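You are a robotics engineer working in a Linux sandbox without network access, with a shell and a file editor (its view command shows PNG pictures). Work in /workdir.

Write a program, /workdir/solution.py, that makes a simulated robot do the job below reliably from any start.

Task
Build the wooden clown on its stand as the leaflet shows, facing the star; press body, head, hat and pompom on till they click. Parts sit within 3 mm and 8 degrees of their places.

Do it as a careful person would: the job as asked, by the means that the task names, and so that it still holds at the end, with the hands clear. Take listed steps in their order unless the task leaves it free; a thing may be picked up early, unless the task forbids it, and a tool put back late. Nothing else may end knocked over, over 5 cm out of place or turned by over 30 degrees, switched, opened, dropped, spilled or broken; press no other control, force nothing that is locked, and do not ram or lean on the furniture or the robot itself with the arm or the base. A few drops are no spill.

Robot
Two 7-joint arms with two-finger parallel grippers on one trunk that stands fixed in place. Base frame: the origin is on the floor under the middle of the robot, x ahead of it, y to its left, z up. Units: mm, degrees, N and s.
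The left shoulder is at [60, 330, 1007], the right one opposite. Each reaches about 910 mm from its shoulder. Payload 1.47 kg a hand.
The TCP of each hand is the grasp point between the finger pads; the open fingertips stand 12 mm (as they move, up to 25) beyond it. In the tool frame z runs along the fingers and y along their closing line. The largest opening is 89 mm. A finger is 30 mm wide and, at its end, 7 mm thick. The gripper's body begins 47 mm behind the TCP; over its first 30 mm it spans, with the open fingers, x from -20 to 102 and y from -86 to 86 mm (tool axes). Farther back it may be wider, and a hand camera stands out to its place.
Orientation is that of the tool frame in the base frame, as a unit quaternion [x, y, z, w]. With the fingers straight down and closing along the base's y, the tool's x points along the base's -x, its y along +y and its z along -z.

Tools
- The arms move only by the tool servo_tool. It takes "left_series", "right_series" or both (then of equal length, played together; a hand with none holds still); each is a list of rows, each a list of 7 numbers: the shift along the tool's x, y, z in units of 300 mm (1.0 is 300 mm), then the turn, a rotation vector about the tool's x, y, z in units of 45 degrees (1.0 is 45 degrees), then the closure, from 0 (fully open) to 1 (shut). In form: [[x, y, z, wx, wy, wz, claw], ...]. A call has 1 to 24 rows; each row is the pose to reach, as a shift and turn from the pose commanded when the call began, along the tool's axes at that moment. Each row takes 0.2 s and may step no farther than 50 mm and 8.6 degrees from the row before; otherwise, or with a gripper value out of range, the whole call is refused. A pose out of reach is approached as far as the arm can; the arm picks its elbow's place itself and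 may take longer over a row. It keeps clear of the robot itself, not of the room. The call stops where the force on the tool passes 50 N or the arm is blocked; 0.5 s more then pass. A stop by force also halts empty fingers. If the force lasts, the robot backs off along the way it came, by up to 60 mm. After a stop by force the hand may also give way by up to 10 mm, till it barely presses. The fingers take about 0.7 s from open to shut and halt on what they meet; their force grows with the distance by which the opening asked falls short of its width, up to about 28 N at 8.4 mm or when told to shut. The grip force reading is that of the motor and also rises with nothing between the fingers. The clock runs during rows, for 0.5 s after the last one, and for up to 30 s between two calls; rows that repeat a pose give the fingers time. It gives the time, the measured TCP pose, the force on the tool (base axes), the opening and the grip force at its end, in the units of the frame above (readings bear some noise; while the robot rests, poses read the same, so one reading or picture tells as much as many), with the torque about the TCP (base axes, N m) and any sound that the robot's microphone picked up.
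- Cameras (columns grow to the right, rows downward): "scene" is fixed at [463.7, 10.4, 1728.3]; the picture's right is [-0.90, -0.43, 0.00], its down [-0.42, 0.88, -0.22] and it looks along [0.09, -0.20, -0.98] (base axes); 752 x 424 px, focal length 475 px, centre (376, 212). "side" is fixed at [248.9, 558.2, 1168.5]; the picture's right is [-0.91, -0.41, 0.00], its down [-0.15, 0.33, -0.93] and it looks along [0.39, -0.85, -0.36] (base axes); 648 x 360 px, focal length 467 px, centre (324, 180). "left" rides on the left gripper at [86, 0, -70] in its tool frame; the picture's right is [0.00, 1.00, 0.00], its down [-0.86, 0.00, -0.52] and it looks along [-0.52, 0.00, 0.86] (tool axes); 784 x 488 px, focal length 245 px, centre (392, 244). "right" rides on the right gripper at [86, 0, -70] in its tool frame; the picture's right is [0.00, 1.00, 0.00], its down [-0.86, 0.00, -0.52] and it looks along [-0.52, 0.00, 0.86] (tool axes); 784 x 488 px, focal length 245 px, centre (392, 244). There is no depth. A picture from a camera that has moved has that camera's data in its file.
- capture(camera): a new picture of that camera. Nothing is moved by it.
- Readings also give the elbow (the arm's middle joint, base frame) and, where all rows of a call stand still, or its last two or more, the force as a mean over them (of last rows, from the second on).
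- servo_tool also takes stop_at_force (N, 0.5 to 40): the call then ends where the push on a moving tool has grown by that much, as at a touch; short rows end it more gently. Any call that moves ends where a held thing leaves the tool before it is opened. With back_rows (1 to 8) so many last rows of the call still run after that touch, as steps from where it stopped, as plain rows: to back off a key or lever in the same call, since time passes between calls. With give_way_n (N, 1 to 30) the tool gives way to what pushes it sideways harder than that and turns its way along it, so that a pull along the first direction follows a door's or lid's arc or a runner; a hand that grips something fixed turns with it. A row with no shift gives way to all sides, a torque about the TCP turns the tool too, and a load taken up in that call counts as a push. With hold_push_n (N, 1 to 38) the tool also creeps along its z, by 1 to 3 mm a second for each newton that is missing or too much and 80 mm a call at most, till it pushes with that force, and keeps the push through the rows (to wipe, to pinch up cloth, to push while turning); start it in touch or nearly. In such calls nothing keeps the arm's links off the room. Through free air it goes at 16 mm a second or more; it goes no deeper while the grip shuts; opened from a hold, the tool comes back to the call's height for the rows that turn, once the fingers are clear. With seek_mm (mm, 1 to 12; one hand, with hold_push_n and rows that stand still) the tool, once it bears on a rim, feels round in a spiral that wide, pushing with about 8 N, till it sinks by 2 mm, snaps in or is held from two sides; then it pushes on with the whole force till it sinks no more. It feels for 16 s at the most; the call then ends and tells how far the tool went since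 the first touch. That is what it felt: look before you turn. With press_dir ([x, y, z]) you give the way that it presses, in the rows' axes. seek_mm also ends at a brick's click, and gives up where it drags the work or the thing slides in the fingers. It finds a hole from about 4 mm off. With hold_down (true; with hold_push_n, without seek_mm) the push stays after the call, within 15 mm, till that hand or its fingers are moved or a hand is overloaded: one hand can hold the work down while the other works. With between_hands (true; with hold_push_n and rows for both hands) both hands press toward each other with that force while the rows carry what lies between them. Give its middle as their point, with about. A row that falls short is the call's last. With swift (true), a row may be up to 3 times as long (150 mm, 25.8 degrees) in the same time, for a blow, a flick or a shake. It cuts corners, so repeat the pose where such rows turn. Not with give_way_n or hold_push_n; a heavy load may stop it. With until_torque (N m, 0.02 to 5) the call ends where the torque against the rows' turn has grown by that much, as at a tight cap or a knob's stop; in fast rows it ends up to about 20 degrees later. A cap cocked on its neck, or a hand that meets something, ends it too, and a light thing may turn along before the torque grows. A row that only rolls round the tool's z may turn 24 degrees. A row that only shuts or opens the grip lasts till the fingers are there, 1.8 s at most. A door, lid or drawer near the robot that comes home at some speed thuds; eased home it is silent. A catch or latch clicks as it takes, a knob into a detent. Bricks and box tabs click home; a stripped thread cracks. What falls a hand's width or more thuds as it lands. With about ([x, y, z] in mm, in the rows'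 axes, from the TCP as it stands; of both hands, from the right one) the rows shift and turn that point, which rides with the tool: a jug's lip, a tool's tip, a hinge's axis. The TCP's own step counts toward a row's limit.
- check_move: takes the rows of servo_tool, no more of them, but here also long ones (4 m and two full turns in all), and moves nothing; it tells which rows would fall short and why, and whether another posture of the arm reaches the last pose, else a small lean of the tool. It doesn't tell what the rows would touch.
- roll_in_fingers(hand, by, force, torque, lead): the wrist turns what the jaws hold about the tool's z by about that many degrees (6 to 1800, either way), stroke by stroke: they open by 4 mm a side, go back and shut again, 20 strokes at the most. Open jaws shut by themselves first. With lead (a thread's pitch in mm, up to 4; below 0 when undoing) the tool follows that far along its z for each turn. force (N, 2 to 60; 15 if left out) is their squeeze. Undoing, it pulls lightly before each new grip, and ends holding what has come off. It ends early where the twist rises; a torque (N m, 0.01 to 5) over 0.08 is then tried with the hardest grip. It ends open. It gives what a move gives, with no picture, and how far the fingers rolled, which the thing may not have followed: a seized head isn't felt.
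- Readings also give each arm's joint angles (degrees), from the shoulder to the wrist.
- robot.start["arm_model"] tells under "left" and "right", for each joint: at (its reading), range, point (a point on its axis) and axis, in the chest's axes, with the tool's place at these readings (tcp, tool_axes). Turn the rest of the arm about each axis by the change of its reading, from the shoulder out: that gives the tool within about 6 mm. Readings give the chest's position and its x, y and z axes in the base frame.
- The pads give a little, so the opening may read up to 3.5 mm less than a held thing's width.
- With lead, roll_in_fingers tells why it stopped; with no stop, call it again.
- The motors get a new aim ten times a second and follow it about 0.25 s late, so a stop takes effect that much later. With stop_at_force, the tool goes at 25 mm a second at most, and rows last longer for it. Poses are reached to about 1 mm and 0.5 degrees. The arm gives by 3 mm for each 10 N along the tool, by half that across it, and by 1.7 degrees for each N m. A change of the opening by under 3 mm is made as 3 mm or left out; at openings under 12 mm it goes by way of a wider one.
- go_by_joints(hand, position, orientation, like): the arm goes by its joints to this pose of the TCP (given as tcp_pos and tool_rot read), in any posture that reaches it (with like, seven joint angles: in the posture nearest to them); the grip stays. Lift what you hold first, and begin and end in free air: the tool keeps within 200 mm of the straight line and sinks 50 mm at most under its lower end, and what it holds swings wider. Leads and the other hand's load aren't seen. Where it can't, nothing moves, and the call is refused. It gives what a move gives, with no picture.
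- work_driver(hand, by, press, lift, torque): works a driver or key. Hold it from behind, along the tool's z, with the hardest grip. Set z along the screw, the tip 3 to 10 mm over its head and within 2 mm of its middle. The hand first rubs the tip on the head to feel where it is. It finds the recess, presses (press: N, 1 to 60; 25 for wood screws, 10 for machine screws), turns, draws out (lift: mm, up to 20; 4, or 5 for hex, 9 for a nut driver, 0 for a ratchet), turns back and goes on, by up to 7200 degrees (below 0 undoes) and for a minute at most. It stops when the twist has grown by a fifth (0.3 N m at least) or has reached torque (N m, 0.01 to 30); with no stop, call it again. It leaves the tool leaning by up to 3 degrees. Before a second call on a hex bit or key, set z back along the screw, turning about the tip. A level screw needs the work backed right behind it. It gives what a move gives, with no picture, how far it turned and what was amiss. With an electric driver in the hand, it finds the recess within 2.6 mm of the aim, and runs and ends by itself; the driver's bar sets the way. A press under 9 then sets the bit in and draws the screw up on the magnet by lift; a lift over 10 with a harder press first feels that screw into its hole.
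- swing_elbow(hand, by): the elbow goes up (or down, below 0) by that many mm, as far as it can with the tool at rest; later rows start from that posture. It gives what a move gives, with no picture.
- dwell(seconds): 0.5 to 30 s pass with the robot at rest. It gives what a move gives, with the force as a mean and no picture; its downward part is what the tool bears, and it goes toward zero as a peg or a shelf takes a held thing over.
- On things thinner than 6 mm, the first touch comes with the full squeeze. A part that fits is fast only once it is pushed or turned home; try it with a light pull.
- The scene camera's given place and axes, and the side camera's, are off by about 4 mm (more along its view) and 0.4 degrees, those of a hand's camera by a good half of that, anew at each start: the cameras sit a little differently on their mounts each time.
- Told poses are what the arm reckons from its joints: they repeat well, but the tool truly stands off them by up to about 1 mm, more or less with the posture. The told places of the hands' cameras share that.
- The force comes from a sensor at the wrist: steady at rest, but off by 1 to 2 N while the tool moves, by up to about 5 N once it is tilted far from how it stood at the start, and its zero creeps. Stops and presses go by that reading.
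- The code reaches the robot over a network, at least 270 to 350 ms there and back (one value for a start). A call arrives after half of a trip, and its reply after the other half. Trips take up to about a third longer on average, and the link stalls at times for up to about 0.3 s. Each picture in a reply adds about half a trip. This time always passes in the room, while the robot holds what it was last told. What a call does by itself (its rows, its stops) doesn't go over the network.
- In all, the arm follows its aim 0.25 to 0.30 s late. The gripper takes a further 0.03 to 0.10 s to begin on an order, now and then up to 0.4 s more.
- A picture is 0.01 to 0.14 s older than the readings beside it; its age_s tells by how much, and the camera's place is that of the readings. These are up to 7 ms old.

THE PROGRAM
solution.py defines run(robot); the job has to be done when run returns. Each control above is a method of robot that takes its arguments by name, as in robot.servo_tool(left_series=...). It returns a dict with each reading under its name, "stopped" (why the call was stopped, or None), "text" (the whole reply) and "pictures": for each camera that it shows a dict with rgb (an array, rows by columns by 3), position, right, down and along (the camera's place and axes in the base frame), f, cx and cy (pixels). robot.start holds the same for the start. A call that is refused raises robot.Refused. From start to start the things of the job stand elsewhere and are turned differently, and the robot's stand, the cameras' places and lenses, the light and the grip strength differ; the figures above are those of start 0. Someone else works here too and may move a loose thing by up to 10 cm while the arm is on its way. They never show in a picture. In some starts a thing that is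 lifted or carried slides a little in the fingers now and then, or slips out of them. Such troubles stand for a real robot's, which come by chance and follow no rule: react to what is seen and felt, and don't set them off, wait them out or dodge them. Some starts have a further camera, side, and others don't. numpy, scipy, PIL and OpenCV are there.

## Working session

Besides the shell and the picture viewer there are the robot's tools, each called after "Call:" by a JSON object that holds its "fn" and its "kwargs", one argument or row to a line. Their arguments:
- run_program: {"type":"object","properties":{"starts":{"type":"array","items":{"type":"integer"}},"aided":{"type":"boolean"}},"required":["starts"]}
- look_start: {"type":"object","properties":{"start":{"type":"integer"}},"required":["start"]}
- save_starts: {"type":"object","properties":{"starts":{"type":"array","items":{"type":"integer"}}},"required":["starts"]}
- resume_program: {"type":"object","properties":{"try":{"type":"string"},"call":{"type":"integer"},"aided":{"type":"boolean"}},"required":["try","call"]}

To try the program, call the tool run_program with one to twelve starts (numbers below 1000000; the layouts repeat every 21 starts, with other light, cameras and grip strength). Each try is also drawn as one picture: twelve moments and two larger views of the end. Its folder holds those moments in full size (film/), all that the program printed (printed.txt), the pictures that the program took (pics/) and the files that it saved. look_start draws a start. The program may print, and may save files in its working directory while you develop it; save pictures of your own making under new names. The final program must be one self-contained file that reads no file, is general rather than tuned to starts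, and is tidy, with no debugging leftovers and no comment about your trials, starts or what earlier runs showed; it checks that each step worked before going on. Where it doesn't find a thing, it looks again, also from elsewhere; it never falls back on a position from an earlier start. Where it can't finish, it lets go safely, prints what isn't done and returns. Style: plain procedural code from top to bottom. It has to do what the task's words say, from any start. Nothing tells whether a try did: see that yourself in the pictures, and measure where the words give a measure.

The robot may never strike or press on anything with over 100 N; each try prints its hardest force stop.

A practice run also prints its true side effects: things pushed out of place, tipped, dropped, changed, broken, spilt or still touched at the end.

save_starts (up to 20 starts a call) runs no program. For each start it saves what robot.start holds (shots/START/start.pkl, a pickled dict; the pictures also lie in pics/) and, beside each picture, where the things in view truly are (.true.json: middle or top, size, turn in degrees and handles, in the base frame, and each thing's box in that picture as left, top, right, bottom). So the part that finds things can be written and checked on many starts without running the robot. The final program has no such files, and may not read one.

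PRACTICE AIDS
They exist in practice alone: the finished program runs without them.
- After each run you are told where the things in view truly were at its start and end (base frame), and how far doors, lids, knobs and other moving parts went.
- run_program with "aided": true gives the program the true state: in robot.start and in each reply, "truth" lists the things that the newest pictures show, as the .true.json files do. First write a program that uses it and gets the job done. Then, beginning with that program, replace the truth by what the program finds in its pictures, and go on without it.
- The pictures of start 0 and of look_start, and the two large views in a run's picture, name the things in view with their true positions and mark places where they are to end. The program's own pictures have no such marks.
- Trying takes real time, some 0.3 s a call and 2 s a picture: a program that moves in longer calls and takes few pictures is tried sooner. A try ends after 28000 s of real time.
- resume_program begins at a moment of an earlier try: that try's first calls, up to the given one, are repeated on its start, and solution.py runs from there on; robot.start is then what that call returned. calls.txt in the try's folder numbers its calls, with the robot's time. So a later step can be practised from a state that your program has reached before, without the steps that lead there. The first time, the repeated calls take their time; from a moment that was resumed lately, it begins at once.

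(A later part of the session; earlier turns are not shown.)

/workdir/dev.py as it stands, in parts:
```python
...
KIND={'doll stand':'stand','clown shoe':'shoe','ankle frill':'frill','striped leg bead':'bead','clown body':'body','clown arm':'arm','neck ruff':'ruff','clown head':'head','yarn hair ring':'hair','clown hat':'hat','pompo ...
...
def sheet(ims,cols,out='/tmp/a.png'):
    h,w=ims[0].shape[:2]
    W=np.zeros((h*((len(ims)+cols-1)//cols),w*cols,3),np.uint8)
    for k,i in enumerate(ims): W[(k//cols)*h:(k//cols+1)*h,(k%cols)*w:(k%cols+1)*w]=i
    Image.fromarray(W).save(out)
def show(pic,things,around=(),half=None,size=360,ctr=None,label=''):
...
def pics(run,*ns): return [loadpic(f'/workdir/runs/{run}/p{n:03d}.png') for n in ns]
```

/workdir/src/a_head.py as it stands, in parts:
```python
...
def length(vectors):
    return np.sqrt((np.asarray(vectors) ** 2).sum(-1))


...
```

```bash
cd /workdir && ls runs/ && ls runs/013_start0 | head -20 && grep -v -E "\] (hop|picture|  candidate|glide|watch|refused)" runs/013_start0/log.txt | cut -c1-220 | sed -n 1,200p
```

```text
002_start0
003_start0
004_start12
005_start12
006_start12
007_start13
007_start2
008_start10
008_start11
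008_start14
008_start7
008_start8
009_start0
009_start7
010_start12
011_start12
012_start12
013_start0
013_start12
calls.txt
film
film.png
log.txt
p001.pkl
p001.png
p002.pkl
p002.png
p003.pkl
p003.png
p004.pkl
p004.png
p005.pkl
p005.png
p006.pkl
p006.png
p007.pkl
p007.png
p008.pkl
p008.png
[94|30] room 490.0 -590.0 856.0 clutter 6229 found 16 rack 1.93 stand 1.46 balloon 1.96 body 1.66 head 1.71 ruff 1.60 hair 1.92 hat 1.19 shoe 1.76 shoe 1.74 arm 1.68 arm 1.60 bead 1.30 bead 1.19 frill 1.39 frill 1.46 pom
[94|31] plan shoe right total 2.5 first 1.1 grips 432 32
[94|31] == shoe pick right tilt 30 width 40.5
[129|31] still there? shoe support 0.83 of 94 moved [-0.1 -1.3  0. ] [-0.  -0.   1.2] <err [-0.1 -1.5 -0.8] tilt 0/0 yaw 2>
[134|31] gripped shoe opening 40.9 of 40.5
[136|31] hold shoe 1 support 0.92 of 128 score 1.61 shift [ 0.2 -0.1 -0.8] turn [-1.  -3.7  1.1] <err [ 0.3 -1.2  0.7] tilt 4/0 yaw 0> 
[136|31] == shoe mount right tilt 30 width 40.5
[142|31] SETBACK the shoe slipped out of the right hand
[162|34] found again shoe [ 755.3 -325.5  745.2] score 1.62 <err [-0.5 -0.1  0.2] tilt 0/179 yaw -178>
[184|36] inspected shoe score 1.71 <err [-0.7 -1.   1.1] tilt 179/179 yaw 1>
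[184|48] plan shoe right total 10.5 first 1.1 grips 432 127
[184|48] == shoe pick right tilt 29 width 22.4
[206|48] still there? shoe support 0.87 of 81 moved [0.2 0.  0. ] [ 0.3 -0.1 -0.3] <err [-0.6 -1.   1.2] tilt 179/179 yaw 1>
[212|48] gripped shoe opening 22.9 of 22.4
[214|48] hold shoe 1 support 0.82 of 81 score 1.33 shift [ 1.4  0.1 -2.4] turn [ 0.2 -1.6 -1.2] <err [-0.4 -1.3  4.2] tilt 177/179 yaw 1> 
[214|48] == shoe pass left tilt 30 width 40.5
[214|52] meeting [574.3 -85.3 895.7] cost 8.8 96 tools [array([-0.4,  0.8, -0.4]), array([ 0.5, -0.8, -0.3])]
[235|52] hold shoe 2 support 0.86 of 221 score 1.52 shift [-1.2  0.   0.7] turn [-0.4 -0.8 -0.9] <err [-0.  -0.6 -0.1] tilt 91/92 yaw 2> 
[242|52] gripped shoe opening 40.3 of 40.5
[246|52] hold shoe 2 support 0.84 of 216 score 1.41 shift [-0.8 -0.7  3. ] turn [-2.9  7.1  2.9] <err [-0.1  0.6  0.4] tilt 88/97 yaw 9> 
[246|52] == shoe mount left tilt 30 width 40.5
[251|52] SETBACK the left arm does not reach
[251|65] plan shoe left total 9.6 first 0.0 grips 433 114
[251|65] == shoe set down left tilt 23 width 40.5
[272|65] hold shoe 1 support 0.91 of 115 score 1.57 shift [ 0.6 -0.2 -0.6] turn [ -3.6 -10.3  -2.6] <err [0.3 0.7 0.6] tilt 12/10 yaw -0> SLID
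[272|65] SETBACK the shoe has slid in the fingers
[272|77] plan shoe left total 9.5 first 0.0 grips 433 108
[272|77] == shoe set down left tilt 34 width 40.5
[287|77] hold shoe 1 support 0.88 of 115 score 1.53 shift [ 0.3 -0.1 -0.2] turn [-0.8 -0.4 -0.7] <err [0.7 0.4 1. ] tilt 1/3 yaw -1> 
[297|77] still there? shoe support 0.79 of 95 moved [-0.2 -0.3  0. ] [0.  0.  0.2] <err [ 0.5  0.3 -0.8] tilt 0/0 yaw 0>
[297|78] plan shoe right total 3.5 first 1.5 grips 432 8
[297|78] == shoe pick right tilt 15 width 22.4
[312|79] still there? shoe support 0.90 of 92 moved [-0. -1. -0.] [-0.  -0.  -0.2] <err [ 0.2 -1.1 -0.8] tilt 0/0 yaw 0>
[318|79] gripped shoe opening 22.9 of 22.4
[320|79] hold shoe 1 support 0.85 of 121 score 1.66 shift [ 1.2  0.1 -0.3] turn [-0.9  0.8 -0.9] <err [-0.2 -1.2  0.1] tilt 1/0 yaw -0> 
[320|79] == shoe mount right tilt 15 width 22.4
[326|79] still there? stand support 0.84 of 97 moved [ 0.  -0.9  0. ] [ 0.  -0.   0.1] <err [-0.4 -1.  -0.4] tilt 0/0 yaw 0>
[338|80] STOPPED left joints allow a turn about the tool's z of: [360.0, -280.0] | stopped in row 4 (left hand): the force on the tool changed by as much as was asked (hand on the other arm); the commanded pose now lies 
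[338|80] SETBACK the left arm was stopped on its way
[338|80] plan shoe right total 2.5 first 0.0 grips 433 1
[338|80] == shoe mount right tilt 15 width 22.4
[347|81] still there? stand support 0.82 of 97 moved [-0.1 -0.1  0. ] [ 0. -0. -0.] <err [-0.5 -1.2 -0.4] tilt 0/0 yaw 0>
[359|82] STOPPED left joints allow a turn about the tool's z of: [360.0, -300.0] | stopped in row 5 (left hand): the force on the tool changed by as much as was asked (hand on the other arm); the commanded pose now lies 
[359|82] SETBACK the left arm was stopped on its way
[359|82] plan shoe right total 2.5 first 0.0 grips 433 1
[359|82] == shoe mount right tilt 15 width 22.4
[368|82] still there? stand support 0.84 of 95 moved [0.1 0.  0. ] [0.  0.  0.1] <err [-0.4 -1.2 -0.4] tilt 0/0 yaw 0>
[391|84] hold shoe 3 support 0.85 of 216 score 1.46 shift [ 1.9  0.3 -0.5] turn [-0.3 -0.9  0.6] <err [-0.5 -0.6  1. ] tilt 1/0 yaw -1> 
[391|84]   fitted shoe 0.85/217 <err [-0.4 -1.   0.6] tilt 1/0 yaw -1> stand 0.96/545 <err [-0.4 -0.5 -0.4] tilt 0/0 yaw 0> spread [0.3 0.4 0.3 0.5 1.2 0.6]
[391|84]   line up: shift [  0.3  -0.3 -10.1] swing 0.7
[395|85]   fitted shoe 0.85/138 <err [ 0.3 -1.1 -0. ] tilt 3/1 yaw -2> stand 0.91/239 <err [-0.3 -0.6 -0.3] tilt 0/0 yaw 0> spread [0.3 0.5 0.6 1.6 1.9 0.8]
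[395|85]   line up: shift [-0.6 -0.3  1. ] swing 3.2
[404|85]   fitted shoe 0.65/109 <err [-0.   0.4  2. ] tilt 1/3 yaw -1> stand 0.83/174 <err [-0.6 -1.1 -0.2] tilt 0/0 yaw -0> spread [0.4 0.9 1.3 3.  2.7 1.1]
[404|85] descended shoe side 1.3 height 2.6 of 0 tilt 0.7 spin -0.1 hand [-0.4 -0.4  0.4] F [-0.2 -0.5  0.8]
[409|85]   fitted shoe 0.82/121 <err [-1.6 -0.9  0.4] tilt 1/0 yaw -1> stand 0.92/225 <err [-0.6 -0.8 -0.2] tilt 0/0 yaw 0> spread [0.3 0.4 0.8 1.8 1.7 1.1]
[409|85] SEAT shoe side 1.1 height 1.1 tilt 0.8 spin 0.9 None TRUE [ 15.2 -10.4  21. ] size [23.0, 41.0, 13.0] tilt 0 yaw 2
[437|88] inspected shoe score 1.75 <err [ 0.8 -1.2  0.3] tilt 1/0 yaw 1>
[437|90] plan shoe right total 2.4 first 1.0 grips 432 43
[437|90] == shoe pick right tilt 31 width 40.5
[449|90] still there? shoe support 0.81 of 94 moved [-0.  -0.5  0.1] [ 0.4 -0.3 -0. ] <err [ 0.8 -1.7  0.4] tilt 1/0 yaw 1>
[457|90] gripped shoe opening 0.0 of 40.5
[460|90] SETBACK the right hand got no hold of the shoe
[478|92] inspected shoe score 1.69 <err [ 0.1 -1.7 -0.7] tilt 176/0 yaw -179>
[478|104] plan shoe left total 10.6 first 1.1 grips 432 144
[478|104] == shoe pick left tilt 49 width 22.4
[507|104] still there? shoe support 0.93 of 96 moved [-0.4  2.5 -0.1] [ 0.1 -0.2 -0.9] <err [-0.3  0.8 -0.7] tilt 176/0 yaw 180>
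[513|104] gripped shoe opening 22.9 of 22.4
[514|104] hold shoe 1 support 0.84 of 129 score 1.58 shift [ 2.2  0.  -1.4] turn [-1.8  8.9 -1.4] <err [-0.5  0.7  2.5] tilt 167/0 yaw 179> 
[514|104] == shoe pass right tilt 30 width 40.5
[514|108] meeting [578.9 -85.6 846.3] cost 7.3 120 tools [array([-0.1,  0.8, -0.6]), array([ 0.3, -0.9, -0.2])]
[534|109] hold shoe 2 support 0.87 of 221 score 1.34 shift [ 0.9 -0.1 -0. ] turn [-2.5 -0.  -2.2] <err [-0.1  0.9 -0.4] tilt 65/120 yaw -177> 
[541|109] gripped shoe opening 41.2 of 40.5
[544|109] hold shoe 2 support 0.79 of 221 score 1.39 shift [ 1.7 -0.  -1.8] turn [-4.8 -1.7 -1.7] <err [ 1.8 -1.4  1.2] tilt 62/120 yaw -175> 
[544|109] == shoe mount right tilt 30 width 40.5
[568|109] still there? stand support 0.87 of 99 moved [ 0.9 -0.7  0. ] [ 0. -0. -0.] <err [ 0.3 -1.5 -0.2] tilt 0/0 yaw 0>
[584|112] hold shoe 3 support 0.81 of 201 score 1.41 shift [-0.5 -0.4  0.2] turn [4.4 5.1 0.3] <err [ 0.6 -1.3  1.5] tilt 6/174 yaw -179> 
[584|112]   fitted shoe 0.76/200 <err [ 0.3 -1.1  1.3] tilt 8/174 yaw -179> stand 0.95/605 <err [ 0.3 -1.2 -0. ] tilt 0/0 yaw 0> spread [0.3 0.3 0.3 0.6 0.9 0.8]
[584|112]   line up: shift [ 3.3  2.2 -9.5] swing 7.9
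[589|112]   fitted shoe 0.72/212 <err [-0.3 -0.5  1.1] tilt 1/176 yaw -178> stand 0.91/390 <err [ 0.5 -1.2  0.1] tilt 0/0 yaw 0> spread [0.3 0.3 0.3 0.6 1.  0.8]
[589|112]   line up: shift [ 0.6  0.1 -0.4] swing 1.2
[598|112]   fitted shoe 0.60/160 <err [ 1.  -1.1  2.2] tilt 7/177 yaw 180> stand 0.91/352 <err [ 1.  -1.1  0.2] tilt 0/0 yaw -0> spread [0.3 0.3 0.4 1.2 1.7 0.9]
[598|112] descended shoe side 0.5 height 2.3 of 0 tilt 6.6 spin -1.3 hand [ 0.1 -0.9  1. ] F [-0.3 -0.2  1.8]
[604|113]   fitted shoe 0.73/151 <err [ 0.2 -0.2  2.7] tilt 3/179 yaw 179> stand 0.95/424 <err [ 0.2 -0.9  0.2] tilt 0/0 yaw -0> spread [0.3 0.3 0.4 1.  1.6 1.1]
[604|113] SEAT shoe side 1.3 height 1.6 tilt 2.6 spin -2.3 None TRUE [-14.4 -10.2  20. ] size [23.0, 41.0, 13.0] tilt 179 yaw 178
[604|116] plan frill right total 1.7 first 1.1 grips 78 12
[604|116] == frill pick right tilt 60 width 25.8
[624|116] still there? frill support 0.81 of 74 moved [ 0.5 -1.3 -0. ] [0.  0.  0.1] <err [ 0.2 -1.9 -0. ] tilt 0/0 yaw 0>
[630|116] gripped frill opening 25.9 of 25.8
[632|116]   rival score 0.67 support 0.49 against 0.67 0.58 <err [-1.4 -3.7 -7.4] tilt 12/0 yaw 0>
[632|116] hold frill 1 support 0.58 of 91 score 0.67 shift [ 1.6 -0.  -1.9] turn [ 0.  -0.2 -0.1] <err [ 0.1 -1.4  1.3] tilt 0/0 yaw 0> 
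[632|116] == frill mount right tilt 60 width 25.8
[640|116] still there? stand support 0.87 of 65 moved [ 0.3 -0.1 -0. ] [-0.   0.  -0.5] <err [ 0.4 -1.   0.2] tilt 0/0 yaw -1>
[662|118] hold frill 3 support 0.76 of 135 score 0.94 shift [ 1.3  0.  -1.6] turn [-0.2 -0.4 -0.2] <err [-0.4 -0.7  1.8] tilt 1/0 yaw 0> 
[662|119]   fitted frill 0.75/134 <err [-0.4 -0.6  1.7] tilt 1/0 yaw 0> stand 0.87/333 <err [ 0.1 -0.4  0.2] tilt 0/0 yaw -1> spread [0.3 0.4 1.1 1.4 1.4 1.5]
[662|119]   line up: shift [ -0.5   0.6 -12.3] swing 1.2
[666|119]   fitted frill 0.78/133 <err [ 0.3 -0.2  1.9] tilt 0/1 yaw 0> stand 0.82/158 <err [-0.  -0.7  0.2] tilt 0/0 yaw -1> spread [0.3 0.4 1.1 1.4 1.4 1.5]
[666|119]   line up: shift [-0.2 -0.4 -0.3] swing 0.3
[678|119]   fitted frill 0.65/101 <err [-0.7  0.5  2.9] tilt 0/1 yaw 0> stand 0.90/268 <err [ 0.1 -0.9  0.3] tilt 0/0 yaw -0> spread [0.3 0.5 1.7 1.4 1.4 1.5]
[678|119] descended frill side 1.4 height 2.2 of 0 tilt 0.4 spin 0.0 hand [-0.   0.7  1.6] F [-0.1 -0.1  1.4]
[682|119]   fitted frill 0.81/103 <err [-0.6 -0.5  1. ] tilt 0/0 yaw 0> stand 0.91/306 <err [-0.2 -0.7  0.4] tilt 0/0 yaw -0> spread [0.3 0.4 0.8 1.8 1.8 7.1]
[682|119] SEAT frill side 0.8 height 0.1 tilt 0.4 spin 0.0 None TRUE [15.3 -0.2 31. ] size [26.0, 26.0, 8.0] tilt 0 yaw 4
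[682|121] plan frill right total 2.0 first 1.2 grips 78 12
[682|121] == frill pick right tilt 15 width 25.8
[710|122] still there? frill support 0.79 of 75 moved [ 0.2 -0.8 -0. ] [ 0.  -0.   0.4] <err [-0.  -0.8 -0.1] tilt 0/0 yaw 0>
[716|122] gripped frill opening 25.9 of 25.8
[718|122]   rival score 0.38 support 0.27 against 0.50 0.46 <err [ 2.6 -6.2 -1.4] tilt 33/0 yaw 0>
[718|122] hold frill 1 support 0.46 of 83 score 0.50 shift [ 1.3 -0.1 -0.3] turn [-0.1 -0.  -0.1] <err [ 0.  -0.5  0.5] tilt 0/0 yaw 0> 
[718|122] == frill mount right tilt 15 width 25.8
[725|122] still there? stand support 0.94 of 143 moved [ 0.2 -0.7  0. ] [-0.   0.   0.2] <err [-0.  -1.4  0.4] tilt 0/0 yaw -0>
[756|124]   rival score 0.69 support 0.31 against 0.66 0.55 <err [-4.4 -0.5  6.2] tilt 39/0 yaw 0>
[756|124] hold frill 3 support 0.55 of 151 score 0.66 shift [ 2.3  0.  -1.2] turn [-0.2 -0.1 -0.1] <err [-0.7 -0.9  1.6] tilt 0/0 yaw 0> 
[756|125]   fitted frill 0.54/155 <err [-1.4 -0.9  2.7] tilt 0/0 yaw 0> stand 0.96/608 <err [-0.1 -1.2  0.2] tilt 0/0 yaw -0> spread [0.5 0.3 0.4 1.3 1.2 1.5]
[756|125]   line up: shift [  2.   -0.2 -13.1] swing 0.2
[761|125]   fitted frill 0.60/153 <err [-2.6 -1.1  3.7] tilt 0/0 yaw 0> stand 0.95/345 <err [-0.  -1.1  0.2] tilt 0/0 yaw -0> spread [0.5 0.3 0.5 1.3 1.1 1.5]
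[761|125]   line up: shift [ 0.4  0.1 -1. ] swing 0.5
[772|125]   fitted frill 0.37/78 <err [-1.5 -1.2  2. ] tilt 1/1 yaw 0> stand 0.96/428 <err [ 0.1 -0.8  0.1] tilt 0/0 yaw 0> spread [1.1 0.3 1.6 1.5 1.5 1.5]
[772|125] descended frill side 0.6 height 1.4 of 0 tilt 0.6 spin 0.0 hand [ 0.8 -0.2  3. ] F [ 0.2 -0.3  1.3]
[777|125]   fitted frill 0.80/94 <err [-0.7 -1.   0.2] tilt 1/0 yaw 0> stand 0.96/381 <err [ 0.1 -0.7  0.1] tilt 0/0 yaw 0> spread [0.6 0.3 1.  1.8 1.9 7.4]
[777|125] SEAT frill side 0.6 height -0.4 tilt 0.5 spin 0.0 None TRUE [-16.3   0.1  31. ] size [26.0, 26.0, 8.0] tilt 0 yaw -10
[777|128] plan bead right total 1.2 first 0.5 grips 104 14
[777|128] == bead pick right tilt 30 width 25.6
[801|129] still there? bead support 0.50 of 153 moved [ 0.4 -0.6 -0. ] [-0.  -0.   0.2] <err [ 0.3 -0.7 -0.4] tilt 0/0 yaw 0>
[807|129] gripped bead opening 25.6 of 25.6
[808|129]   rival score 1.08 support 0.60 against 1.06 0.60 <err [ 0.1 -1.8 -1.7] tilt 3/0 yaw 0>
[808|129] hold bead 1 support 0.60 of 208 score 1.06 shift [ 0.7 -0.  -0.1] turn [ 0.1  0.6 -0. ] <err [ 0.7 -0.8  0.4] tilt 0/0 yaw 0> 
[808|129] == bead mount right tilt 30 width 25.6
[818|129] still there? stand support 0.81 of 72 moved [ 0.9 -0.3  0. ] [-0.   0.  -0.5] <err [ 1.  -0.9  0.1] tilt 0/0 yaw 0>
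[843|132] hold bead 3 support 0.79 of 525 score 1.37 shift [ 0.  -0.1  0.2] turn [-0.3  0.2 -0.1] <err [ 0.1 -0.8  0.2] tilt 0/0 yaw 0> 
[843|132]   fitted bead 0.79/521 <err [ 0.1 -0.8  0.5] tilt 0/0 yaw 0> stand 0.95/510 <err [ 0.7 -0.7  0.1] tilt 0/0 yaw 0> spread [0.3 0.3 0.3 0.5 0.6 3.1]
[843|132]   line up: shift [  0.1   0.1 -10.2] swing 0.4
[848|132]   fitted bead 0.69/285 <err [ 0.6 -0.6  0.4] tilt 1/1 yaw 0> stand 0.92/268 <err [ 0.7 -0.9  0.1] tilt 0/0 yaw 0> spread [0.3 0.3 0.4 1.5 1.5 3.4]
[848|132]   line up: shift [-0.1  0.2 -0.1] swing 1.5
[858|133]   fitted bead 0.64/208 <err [-0.6  0.  -0.2] tilt 6/1 yaw 0> stand 0.93/252 <err [-0.2 -1.5  0.1] tilt 0/0 yaw 0> spread [0.4 0.4 0.5 2.3 2.3 3.5]
[858|133] descended bead side 1.8 height 4.5 of 0 tilt 5.6 spin 0.0 hand [-0.4 -0.6  4.7] F [1.5 0.3 2.3]
[864|133]   fitted bead 0.36/240 <err [ 1.8 -1.1  4.6] tilt 1/0 yaw 0> stand 0.93/257 <err [ 0.8 -0.8  0.1] tilt 0/0 yaw -0> spread [0.4 0.4 0.6 1.6 1.7 7. ]
[864|133] SEAT bead side 1.7 height 4.3 tilt 1.2 spin 0.0 sits askew TRUE [-15.5  -0.8  47. ] size [26.0, 26.0, 24.0] tilt 0 yaw -85
[864|135] SETBACK no free way for the left arm
[864|137] SETBACK no free way for the left arm
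[864|138] SETBACK no free way for the left arm
[876|139] STOPPED left hand out of reach, approached as far as the arm can: row 3 (row 3: the arm would meet the other arm; short by 22.0 mm and 0.0 degrees) | left joints allow a turn about the tool's z of: [320.0, 0.0]
[876|139] SETBACK the left arm was stopped on its way
[876|140] SETBACK no free way for the left arm
[876|142] SETBACK no free way for the left arm
[876|143] SETBACK no free way for the left arm
[882|144] STOPPED left hand out of reach, approached as far as the arm can: row 1 (row 1: the arm would meet the other arm; short by 20.0 mm and 0.0 degrees) | left joints allow a turn about the tool's z of: [320.0, 0.0]
[882|144] SETBACK the left arm was stopped on its way
[882|146] SETBACK no free way for the left arm
[882|147] SETBACK no free way for the left arm
[882|149] SETBACK no free way for the left arm
[882|150] SETBACK no free way for the left arm
[882|152] SETBACK no free way for the left arm
[893|153] STOPPED left hand out of reach, approached as far as the arm can: row 1 (row 1: the arm would meet the other arm; short by 22.0 mm and 0.0 degrees) | left joints allow a turn about the tool's z of: [320.0, 0.0]
[893|153] SETBACK the left arm was stopped on its way
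[893|155] SETBACK no free way for the left arm
[893|156] SETBACK no free way for the left arm
[925|158]   fitted bead 0.29/549 <err [ 0.  -1.6  6.3] tilt 4/0 yaw 0> stand 0.89/376 <err [ 0.3 -1.1 -0.1] tilt 0/0 yaw -0> spread [0.3 0.3 0.2 1.  1.  5.5]
[925|158] SEAT bead side 0.8 height 6.2 tilt 3.7 spin 0.0 is off its peg TRUE [-15.5  -0.8  47. ] size [26.0, 26.0, 24.0] tilt 0 yaw -85
[925|161] plan bead right total 1.2 first 0.5 grips 104 14
[925|161] == bead pick right tilt 30 width 25.6
[938|161] still there? bead support 0.46 of 152 moved [ 0. -1. -0.] [-0.  -0.   0.1] <err [-0.  -1.5 -0.2] tilt 0/0 yaw 0>
[943|161] gripped bead opening 25.6 of 25.6
[945|161]   rival score 1.26 support 0.60 against 1.21 0.59 <err [ 0.4  0.7 -2.5] tilt 5/0 yaw 0>
[945|161] hold bead 1 support 0.60 of 207 score 1.26 shift [-3.1  0.2  1.2] turn [-0.5 -5.2  1.3] <err [ 0.4  0.7 -2.5] tilt 5/0 yaw 0> 
[945|161] == bead mount right tilt 30 width 25.6
[958|161] still there? stand support 0.92 of 89 moved [-0.4 -0.2  0. ] [0.  0.  0.2] <err [-0.1 -1.2 -0.1] tilt 0/0 yaw -0>
[976|164] hold bead 3 support 0.78 of 567 score 1.37 shift [ 0.2  0.1 -0.8] turn [-0.   0.3  0.1] <err [-0.7 -0.9 -0. ] tilt 0/0 yaw 0> 
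[976|164]   fitted bead 0.78/565 <err [-0.8 -0.9  0.2] tilt 0/0 yaw 0> stand 0.85/408 <err [-0.1 -0.8 -0.1] tilt 0/0 yaw -0> spread [0.3 0.3 0.3 0.4 0.6 2.8]
[976|164]   line up: shift [ -0.7   1.2 -11. ] swing 0.3
[980|164]   fitted bead 0.53/143 <err [-0.4 -0.8  0.6] tilt 5/0 yaw 0> stand 0.76/159 <err [-0.2  0.  -0.1] tilt 0/0 yaw -0> spread [0.4 0.8 1.4 2.7 2.1 3.7]
[980|164]   line up: shift [ 0.6  0.5 -0.7] swing 4.9
[984|164]   fitted bead 0.55/210 <err [ 0.2 -1.6 -0.6] tilt 1/5 yaw 0> stand 0.75/162 <err [-0.3  0.1 -0.1] tilt 0/0 yaw -0> spread [0.4 0.5 0.8 2.3 2.2 3.6]
[984|164]   line up: shift [-0.8  2.4  1.7] swing 1.2
[987|165]   fitted bead 0.59/208 <err [-0.  -1.  -0.1] tilt 2/5 yaw 0> stand 0.81/166 <err [-0.2 -0.4 -0.2] tilt 0/0 yaw -0> spread [0.3 0.4 0.6 1.9 2.1 3.5]
[987|165]   line up: shift [-0.6  0.2 -0.8] swing 1.7
[996|165]   fitted bead 0.55/133 <err [ 0.3 -1.  -0. ] tilt 1/2 yaw 0> stand 0.84/145 <err [-0.5 -1.  -0.2] tilt 0/0 yaw -2> spread [0.4 0.7 1.4 2.8 2.2 3.8]
[996|165] descended bead side 1.4 height 23.9 of 0 tilt 1.2 spin 0.0 hand [ 0.8 -0.7 24.2] F [ 0.  -0.9  0.6]
[1002|165]   fitted bead 0.66/315 <err [ 0.7 -0.8 -0.8] tilt 0/0 yaw 0> stand 0.78/242 <err [ 0.  -1.1 -0.1] tilt 0/0 yaw -0> spread [0.4 0.3 0.5 0.8 0.8 4.5]
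[1002|165] SEAT bead side 0.2 height -0.9 tilt 0.3 spin 0.0 None TRUE [-14.3  -0.   47. ] size [26.0, 26.0, 24.0] tilt 0 yaw -85
[1128|181] inspected bead score 0.64 <err [-117.2  412.   -35.3] tilt 0/0 yaw 0>
[1150|184] inspected bead score 0.67 <err [-115.2  413.2  -36.2] tilt 3/0 yaw 0>
[1150|184] SETBACK the bead is nowhere to be seen
[1203|190] inspected bead score 0.02 <err [172.6  -0.4 -27.4] tilt 42/0 yaw 0>
[1291|203] inspected bead score 0.64 <err [-117.2  411.7  -35.3] tilt 0/0 yaw 0>
[1312|205] inspected bead score 0.66 <err [-114.8  413.5  -35.3] tilt 180/0 yaw 0>
[1312|205] SETBACK the bead is nowhere to be seen
[1362|211] inspected bead score -0.28 <err [132.   59.4 -35.2] tilt 0/0 yaw 0>
[1382|212] inspected bead score 0.04 <err [173.6  87.1 -23.4] tilt 61/0 yaw 0>
[1472|224] inspected bead score 0.66 <err [-117.7  411.4  -35.2] tilt 180/0 yaw 0>
[1492|226] inspected bead score 0.69 <err [-118.9  413.8  -35.5] tilt 16/0 yaw 0>
[1492|226] SETBACK the bead is nowhere to be seen
[1535|232] inspected bead score -0.35 <err [-184.3  -32.5  -32.3] tilt 99/0 yaw 0>
[1625|245] inspected bead score 0.65 <err [-117.4  412.2  -35.3] tilt 0/0 yaw 0>
[1646|247] inspected bead score 0.67 <err [-115.1  412.8  -35.3] tilt 180/0 yaw 0>
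[1646|247] SETBACK the bead is nowhere to be seen
[1761|265] inspected bead score 0.68 <err [-117.4  411.5  -35.2] tilt 180/0 yaw 0>
[1782|267] inspected bead score 0.64 <err [-117.2  411.9  -35.3] tilt 0/0 yaw 0>
[1782|267] SETBACK the bead is nowhere to be seen
[1828|273] inspected bead score -0.22 <err [-187.5   44.7  -34.1] tilt 74/0 yaw 0>
[1919|287] inspected bead score 0.64 <err [-117.1  411.8  -35.3] tilt 0/0 yaw 0>
[1940|289] inspected bead score 0.70 <err [-115.9  415.   -35.2] tilt 180/0 yaw 0>
```

```bash
cd /workdir && grep -E "picture" runs/013_start0/log.txt | sed -n 13,125p | awk '{printf "%s %s %s %s %s; ", $1,$3,$4,$5,$6}' | cut -c1-5000
```

```text
[129|31] p013 right shoe pick; [136|31] p014 right shoe pick; [145|32] p015 right shoe mount; [149|32] p016 right shoe mount; [162|33] p017 right shoe mount; [172|35] p018 right shoe mount; [184|35] p019 right shoe mount; [206|48] p020 right shoe pick; [214|48] p021 right shoe pick; [235|52] p022 right shoe pass; [235|52] p023 left shoe pass; [246|52] p024 right shoe pass; [246|52] p025 left shoe pass; [272|65] p026 left shoe set; [287|77] p027 left shoe set; [297|77] p028 left shoe set; [312|79] p029 right shoe pick; [320|79] p030 right shoe pick; [326|79] p031 right shoe mount; [347|81] p032 right shoe mount; [368|82] p033 right shoe mount; [380|83] p034 left shoe mount; [391|84] p035 left shoe mount; [391|84] p036 right shoe mount; [391|84] p037 right shoe mount; [395|84] p038 left shoe mount; [395|85] p039 right shoe mount; [404|85] p040 right shoe mount; [404|85] p041 left shoe mount; [409|85] p042 right shoe mount; [409|85] p043 left shoe mount; [427|86] p044 right shoe mount; [437|87] p045 right shoe mount; [449|90] p046 right shoe pick; [468|90] p047 right shoe pick; [478|91] p048 right shoe pick;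 [507|104] p049 left shoe pick; [514|104] p050 left shoe pick; [534|108] p051 right shoe pass; [534|108] p052 left shoe pass; [544|109] p053 right shoe pass; [544|109] p054 left shoe pass; [568|109] p055 right shoe mount; [573|110] p056 left shoe mount; [584|112] p057 left shoe mount; [584|112] p058 right shoe mount; [584|112] p059 right shoe mount; [589|112] p060 left shoe mount; [589|112] p061 right shoe mount; [598|112] p062 right shoe mount; [598|112] p063 left shoe mount; [604|113] p064 right shoe mount; [604|113] p065 left shoe mount; [624|116] p066 right frill pick; [632|116] p067 right frill pick; [640|116] p068 right frill mount; [651|117] p069 left frill mount; [662|118] p070 left frill mount; [662|118] p071 right frill mount; [662|118] p072 right frill mount; [666|119] p073 left frill mount; [666|119] p074 right frill mount; [678|119] p075 right frill mount; [678|119] p076 left frill mount; [682|119] p077 right frill mount; [682|119] p078 left frill mount; [710|122] p079 right frill pick; [718|122] p080 right frill pick; [725|122] p081 right frill mount; [743|123] p082 left frill mount; [756|124] p083 left frill mount; [756|124] p084 right frill mount; [756|125] p085 right frill mount; [761|125] p086 left frill mount; [761|125] p087 right frill mount; [772|125] p088 right frill mount; [772|125] p089 left frill mount; [777|125] p090 right frill mount; [777|125] p091 left frill mount; [801|129] p092 right bead pick; [808|129] p093 right bead pick; [818|129] p094 right bead mount; [827|130] p095 left bead mount; [843|131] p096 left bead mount; [843|132] p097 right bead mount; [843|132] p098 right bead mount; [848|132] p099 left bead mount; [848|132] p100 right bead mount; [858|132] p101 right bead mount; [858|132] p102 left bead mount; [864|133] p103 right bead mount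; [864|133] p104 left bead mount; [915|157] p105 right bead mount; [925|158] p106 right bead mount; [938|161] p107 right bead pick; [945|161] p108 right bead pick; [958|161] p109 right bead mount; [965|162] p110 left bead mount; [976|163] p111 left bead mount; [976|163] p112 right bead mount; [976|164] p113 right bead mount; [980|164] p114 left bead mount; [980|164] p115 right bead mount; [984|164] p116 left bead mount; [984|164] p117 right bead mount; [987|164] p118 left bead mount; [987|164] p119 right bead mount; [996|165] p120 right bead mount; [996|165] p121 left bead mount; [1002|165] p122 right bead mount; [1002|165] p123 left bead mount; [1025|166] p124 right bead mount; [1033|166] p125 right bead mount; 
```

```bash
cd /workdir && cat > /tmp/v1.py <<'E'
from dev import *
run='013_start0'
def crop(n,kind,half=32,size=300,ctr=None):
    p=pics(run,n)[0]
    ts=[t for t in p['truth'] if KIND.get(t['name'])==kind]
    t=min(ts,key=lambda t: length(np.array(t['centre'])-p['pose'][:3,3])) if ctr is None else min(ts,key=lambda t: length(np.array(t['centre'])-ctr))
    return show(p,[],ctr=np.array(t['centre']),half=half,size=size,label='p%d tilt %d'%(n,t['tilt']))
ims=[crop(n,'shoe') for n in (13,29,44,45,46,47,48,49)]+[crop(n,'shoe',ctr=np.array([755,-325,745])) for n in (18,19,20)]+[crop(n,'shoe',ctr=np.array([574,-85,895])) for n in (22,23)]+[crop(n,'shoe',ctr=np.array([574,-85,846])) for n in (51,52)]
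sheet(ims,5)
E
OMP_NUM_THREADS=1 PYTHONPATH=/workdir python3 /tmp/v1.py
```

```text
Traceback (most recent call last):
  File "/tmp/v1.py", line 1, in <module>
    from dev import *
  File "/workdir/dev.py", line 2, in <module>
    for m in sorted(glob.glob('/workdir/src/*.py')): exec(compile(open(m).read(),m,'exec'))
                                                     ~~~~^^^^^^^^^^^^^^^^^^^^^^^^^^^^^^^^^^
  File "/workdir/src/a_head.py", line 10, in <module>
    import cv2
ModuleNotFoundError: No module named 'cv2'
```

View /tmp/a.png

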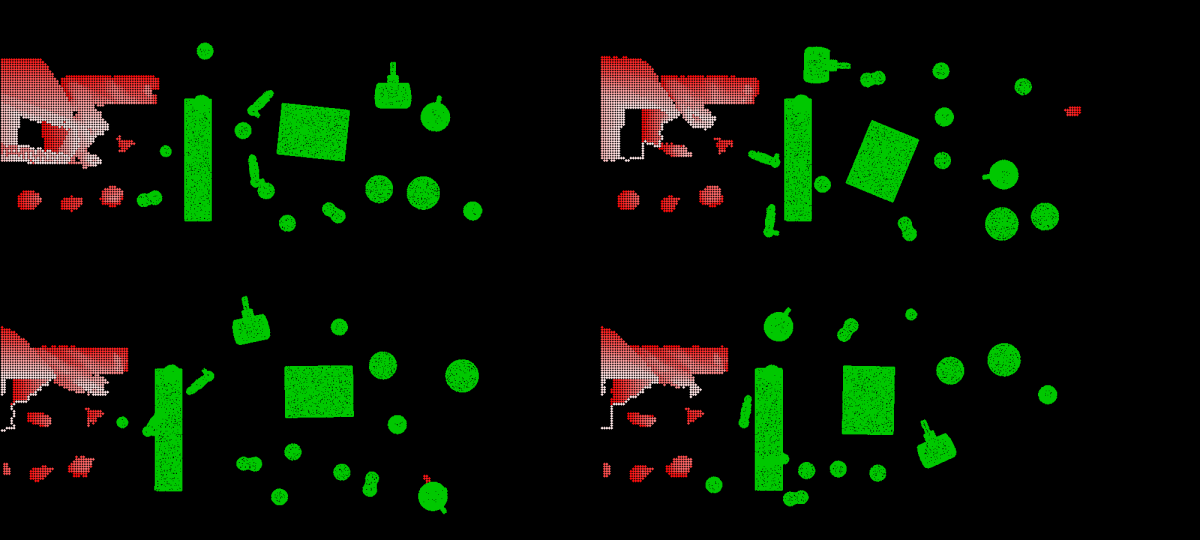

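```bash
cd /workdir && echo $PYTHONPATH && cat > /workdir/py <<'E'
#!/bin/bash
OMP_NUM_THREADS=1 OPENBLAS_NUM_THREADS=1 PYTHONPATH=$PYTHONPATH:/workdir exec python3 "$@"
E
chmod +x py && ./py /tmp/v1.py
```

```text
(no output)
```

View /tmp/a.png

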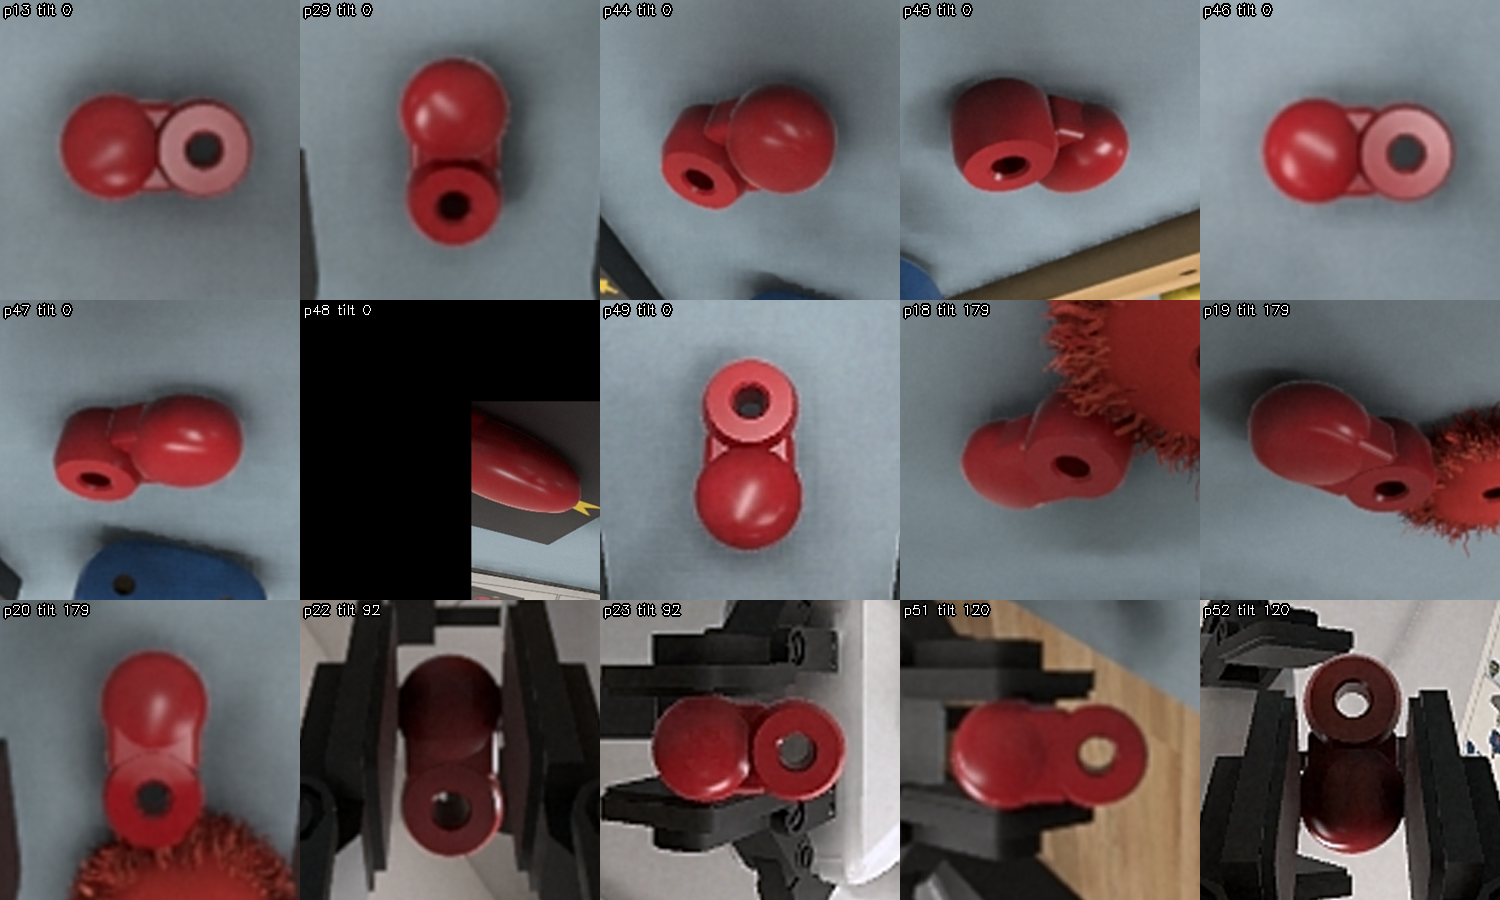

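```bash
cd /workdir && ls *.py /tmp/*.py | tr '\n' ' '; cat > /tmp/v2.py <<'E'
from dev import *
run='013_start0'
def crop(n,kind,half=22,size=300,ctr=None):
    p=pics(run,n)[0]
    ts=[t for t in p['truth'] if KIND.get(t['name'])==kind]
    t=min(ts,key=lambda t: length(np.array(t['centre'])-p['pose'][:3,3])) if ctr is None else min(ts,key=lambda t: length(np.array(t['centre'])-ctr))
    return show(p,[],ctr=np.array(t['centre']),half=half,size=size,label='p%d tilt %d'%(n,t['tilt']))
ims=[crop(n,'bead') for n in (92,95,96,102,103,104,105,106,110,111)]
sheet(ims,5)
E
./py /tmp/v2.py
```

```text
/tmp/c1.py /tmp/c2.py /tmp/h1.py /tmp/l.py /tmp/leaf.py /tmp/t1.py /tmp/t2.py /tmp/t3.py /tmp/t4.py /tmp/t5.py /tmp/t6.py /tmp/t7.py /tmp/t8.py /tmp/t9.py /tmp/tp.py /tmp/tq.py /tmp/v1.py /tmp/v2.py /tmp/x1.py ba_dev.py build.py calfit.py crops.py dev.py e1.py e2.py e3.py e4.py e5.py geo.py kin.py lib0.py lib1.py mont.py shapefit.py show_truth.py solution.py x_collect.py x_survey.py 
```

View /tmp/a.png

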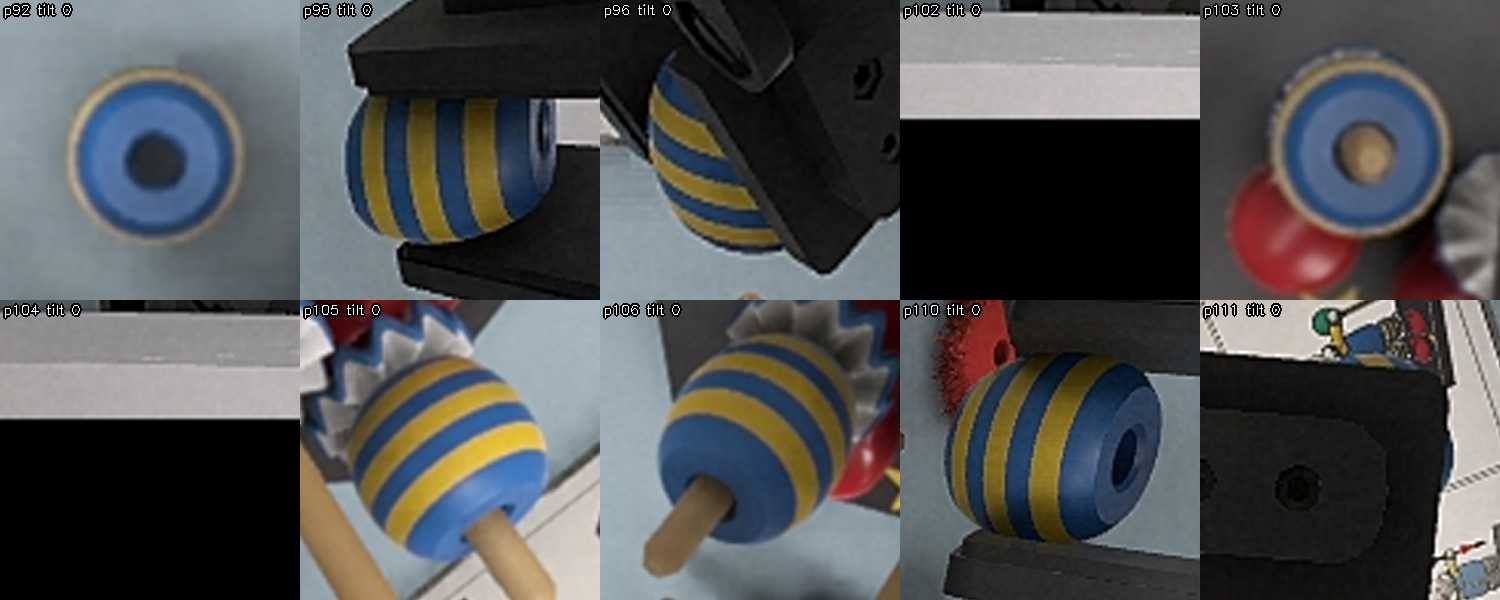

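```bash
cd /workdir && awk '/\[848\|132\]   line up/,/\[876\|139\] SETBACK/' runs/013_start0/log.txt | grep -v picture | cut -c1-330; echo; awk '/\[326\|79\] still/,/\[338\|80\] SETBACK/' runs/013_start0/log.txt | cut -c1-400; cat shapefit.py | head -60
```

```text
[848|132]   line up: shift [-0.1  0.2 -0.1] swing 1.5
[850|132] glide right [ 684.8 -175.   849.6] err [-0.1  0.1 -0.1] F [ 0.2 -0.5  0.5] w 25.6 
[853|132] glide right [ 684.6 -174.8  838.2] err [-0.3  0.3 -0.5] F [-0.2  0.1  0.5] w 25.6 
[855|132] glide right [ 685.2 -175.2  811.3] err [ 0.3 -0.1  4.6] F [ 0.2 -0.3  0.6] w 25.6 stopped in row 8 (right hand): the force on the tool changed by as much as was asked; the 
[857|132] glide right [ 685.  -175.2  811.3] err [ 0.1 -0.1  4.6] F [-0.1  0.   6.1] w 25.6 
[858|132] glide right [ 684.7 -175.3  811.5] err [-0.4  0.  -3.5] F [1.5 0.3 2.3] w 25.6 
[858|133]   fitted bead 0.64/208 <err [-0.6  0.  -0.2] tilt 6/1 yaw 0> stand 0.93/252 <err [-0.2 -1.5  0.1] tilt 0/0 yaw 0> spread [0.4 0.4 0.5 2.3 2.3 3.5]
[858|133] descended bead side 1.8 height 4.5 of 0 tilt 5.6 spin 0.0 hand [-0.4 -0.6  4.7] F [1.5 0.3 2.3]
[860|133] glide right [ 684.2 -175.2  811.5] err [-0.3  0.5  3.6] F [0.4 0.  1.4] w 25.6 stopped in row 1 (right hand): the force on the tool changed by as much as was asked; the 
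[862|133] glide right [ 684.2 -175.2  811.5] err [0. 0. 0.] F [0.  0.  0.5] w 34.0 
[864|133] glide right [ 670.2 -158.   850.3] err [ 0.6 -0.5  0.1] F [-0.3 -0.2  0.2] w 34.0 
[864|133]   fitted bead 0.36/240 <err [ 1.8 -1.1  4.6] tilt 1/0 yaw 0> stand 0.93/257 <err [ 0.8 -0.8  0.1] tilt 0/0 yaw -0> spread [0.4 0.4 0.6 1.6 1.7 7. ]
[864|133] SEAT bead side 1.7 height 4.3 tilt 1.2 spin 0.0 sits askew TRUE [-15.5  -0.8  47. ] size [26.0, 26.0, 24.0] tilt 0 yaw -85
[864|135] SETBACK no free way for the left arm
[864|137] SETBACK no free way for the left arm
[864|138] SETBACK no free way for the left arm
[864|139] refused left [ 97.4  84.  -59.8  94.1  38.6 -16.   55.2] [109.7  61.2 -60.2 121.   34.1 -24.4  47.2] other [ 62.6  45.3 -48.7  96.4   3.9  42.1  71.9] it found no way there; nothing moved
[873|139] hop left [ 552.1 -178.1  876.5] q [104.  73. -60. 108.  36. -20.  51.] dq [-0. -0.  0.  0. -0. -0. -0.] None
[873|139] refused left [103.3  72.3 -59.6 107.6  36.1 -20.6  50.8] [109.7  61.2 -60.2 121.   34.1 -24.4  47.2] other [ 62.6  45.3 -48.7  96.4   3.9  42.   71.9] it found no way there; nothing moved
[876|139] glide left [ 531.  -155.7  895.5] err [ 13.2 -14.2 -11.4] F [ 1.1 -0.1  0.2] w 31.1 
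[876|139] hop left [ 517.8 -141.5  906.9] q [110.  61. -60. 121.  34. -24.  47.] dq [-2.  5.  0. -5.  1.  2.  2.] None
[876|139] STOPPED left hand out of reach, approached as far as the arm can: row 3 (row 3: the arm would meet the other arm; short by 22.0 mm and 0.0 degrees) | left joints allow a turn about the tool's z of: [320.0, 0.0] [ 531.  -155.7  895.5] [ 517.8 -141.5  906.9]
[876|139] SETBACK the left arm was stopped on its way

[326|79] still there? stand support 0.84 of 97 moved [ 0.  -0.9  0. ] [ 0.  -0.   0.1] <err [-0.4 -1.  -0.4] tilt 0/0 yaw 0>
[329|80] hop left [ 420.1  379.9 1119.5] q [ -9. -38.  -1. 131.   3.  67. -10.] dq [ 0.  0. -0.  0. -0. -0.  0.] None
[332|80] hop left [ 624.4  127.4 1011.6] q [ 14.   3.   6. 121.  -7.  20.  66.] dq [-2.  0.  2. -0. -0. -0.  0.] None
[332|80] refused left [ 12.1   3.1   7.8 121.2  -7.9  20.2  66.5] [ 37.3  38.5   4.8 108.8 -16.2 -35.1  83.3] other [  7.8  32.5   5.3  91.6  14.2  56.8 -97.8] it found no way there; nothing moved
[334|80] hop left [639.1 -39.9 978.2] q [ 25.  21.   6. 115. -12.  -7.  75.] dq [ 1.  0. -1. -0. -1.  0.  1.] None
[334|80] refused left [ 25.4  20.8   5.5 114.8 -12.8  -7.2  75.7] [ 37.3  38.5   4.8 108.8 -16.2 -35.1  83.3] other [  7.8  32.5   5.3  91.6  14.2  56.8 -97.9] it found no way there; nothing moved
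[334|80] refused left [ 25.4  20.8   5.5 114.8 -12.8  -7.2  75.7] [ 31.4  29.6   5.1 111.8 -14.5 -21.2  79.5] other [  7.8  32.5   5.3  91.6  14.2  56.8 -97.9] it found no way there; nothing moved
[338|80] glide left [627.3 -88.  968. ] err [14.6 33.4 10.5] F [1.1 0.  0.7] w 48.8 stopped in row 4 (left hand): the force on the tool changed by as much as was asked (hand 
[338|80] hop left [ 612.7 -121.4  957.5] q [ 31.  30.   5. 112. -14. -21.  79.] dq [-4. -3.  2.  2.  3.  4. -4.] stopped in row 4 (left hand): the force on the tool changed by as much as was asked (hand on the other arm); the commanded pose now lies on the row's line, as far along as the tool got
[338|80] STOPPED left joints allow a turn about the tool's z of: [360.0, -280.0] | stopped in row 4 (left hand): the force on the tool changed by as much as was asked (hand on the other arm); the commanded pose now lies on the row's line, as far along as the tool got [627.3 -88.  968. ] [ 612.7 -121.4  957.5]
[338|80] SETBACK the left arm was stopped on its way
import re,pickle,os,sys
import numpy as np
TPL=open('/workdir/shapes.tpl').read()
PAT=re.compile(r'~(?:([a-z]+)(?::([\d.]+))?|([\d.]+))(%*)')
NAMES,INIT,SIG,KINDOF=[],[],[],[]
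for i,m in enumerate(PAT.finditer(TPL)):
    name=m.group(1) or 'p%d'%i
    if name not in NAMES:
        NAMES.append(name); INIT.append(float(m.group(2) or m.group(3))); SIG.append([1.0,0.05,0.3][len(m.group(4))])
        KINDOF.append(re.findall(r'\n        (\w+)=',TPL[:m.start()])[-1])
INIT=np.array(INIT); SIG=np.array(SIG)
def source(vals,nd=6):
    c=iter(range(9999))
    def sub(m):
        i=next(c); j=NAMES.index(m.group(1) or 'p%d'%i)
        return '%g'%round(vals[j],nd+(len(m.group(4))==1))
    return PAT.sub(sub,TPL)
def write(vals): open('/workdir/src/b_shapes2.py','w').write(source(vals,1))
VF='/workdir/shapevals.pkl'
VALS=INIT.copy()
if os.path.exists(VF):
    old=pickle.load(open(VF,'rb'))
    if len(old)==len(VALS): VALS=old
if __name__=='__main__':
  write(VALS)
  if len(sys.argv)>1:
    exec(open('/workdir/dev.py').read())
    PLACE_DOUBT=0.4
    def pieces_for(vals,kind):
        src=source(vals); body=re.search(r'\n        %s=(.*?)(,\n        \w+=|\)\n$)'%kind,src,re.S).group(1)
        return eval('('+body+')')
    data=[]
    for run in ('009_start0','009_start7'):
        ps,things=loadclose(run)
        fn=f'/workdir/runs/{run}/mounts.pkl'
        M=pickle.load(open(fn,'rb')) if os.path.exists(fn) else {h:ARMS[h]['mount'] for h in HANDS}
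        y=[t for t in things if t['kind']=='balloon'][0]['truth']['centre'][1]
        things.append(dict(kind='rack',pose=frame((640,y,740)),truth=dict(tilt=0),pics=[p for p in ps if within(p,project(p,np.array([640,y,750.]))[0],10) and project(p,np.array([640,y,750.]))[1]<230][::2]))
        data.append((M,things))
    for kind in sys.argv[1].split(','):
        idx=[i for i,k in enumerate(KINDOF) if k==kind]
        for it,reach in enumerate((5,4,3,2,2,2)):
            base=pieces_for(VALS,kind); MODELS[kind]['pieces']=base
            D=[]
            for i in idx:
                v=VALS.copy(); v[i]+=0.01*SIG[i]
                D.append([(b['corners']-a['corners'])/(0.01*SIG[i]) for a,b in zip(base,pieces_for(v,kind))])
            D=[np.stack([d[k] for d in D],-1) for k in range(len(base))]
            A=np.diag(SIG[idx]**-2.0); b=-A@(VALS-INIT)[idx]; sup=[]
            for M,things in data:
                for h in HANDS: ARMS[h]['mount']=M[h]
                for t in things:
                    if t['kind']!=kind or len(t['pics'])<3 or (kind=='head' and t['truth']['tilt']!=116): continue
                    around=[o for o in things if o is not t and not (o['kind']=='head' and o['truth']['tilt']!=116)]
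                    lee=(np.eye(3),(2,2,1),(3,3,3)) if t['truth']['tilt'] else (np.eye(3),(2,2,.05),(.05,.05,3))
                    pics=[p for p in t['pics'] if project(p,centre_of(t))[1]>55][:14]
                    if it==0 and t['truth']['tilt']:
                        c=[dict(kind=kind,pose=truepose(dict(t['truth'],kind=kind),sg)) for sg in ((1,-1) if kind!='body' else (1,))]
                        if kind=='balloon': c=[dict(kind=kind,pose=nudged(kind,truepose(dict(t['truth'],tilt=0)),np.r_[0,0,0,5*np.cos(a),5*np.sin(a),0])) for a in np.arange(4)*np.pi/2]
                        if kind in ('head','arm'): c=[look_for(pics,kind,around,np.array(t['truth']['centre']),15)]
```

```bash
cd /workdir && grep -h "refused" runs/013_start*/log.txt | sed -E 's/.*other \[[^]]*\] //' | sed -E 's/[0-9.]+/N/g' | sort | uniq -c | sort -rn | cut -c1-400; grep -c hop runs/013_start*/log.txt
```

```text
     21 it found no way there; nothing moved
runs/013_start0/log.txt:655
runs/013_start12/log.txt:482
```

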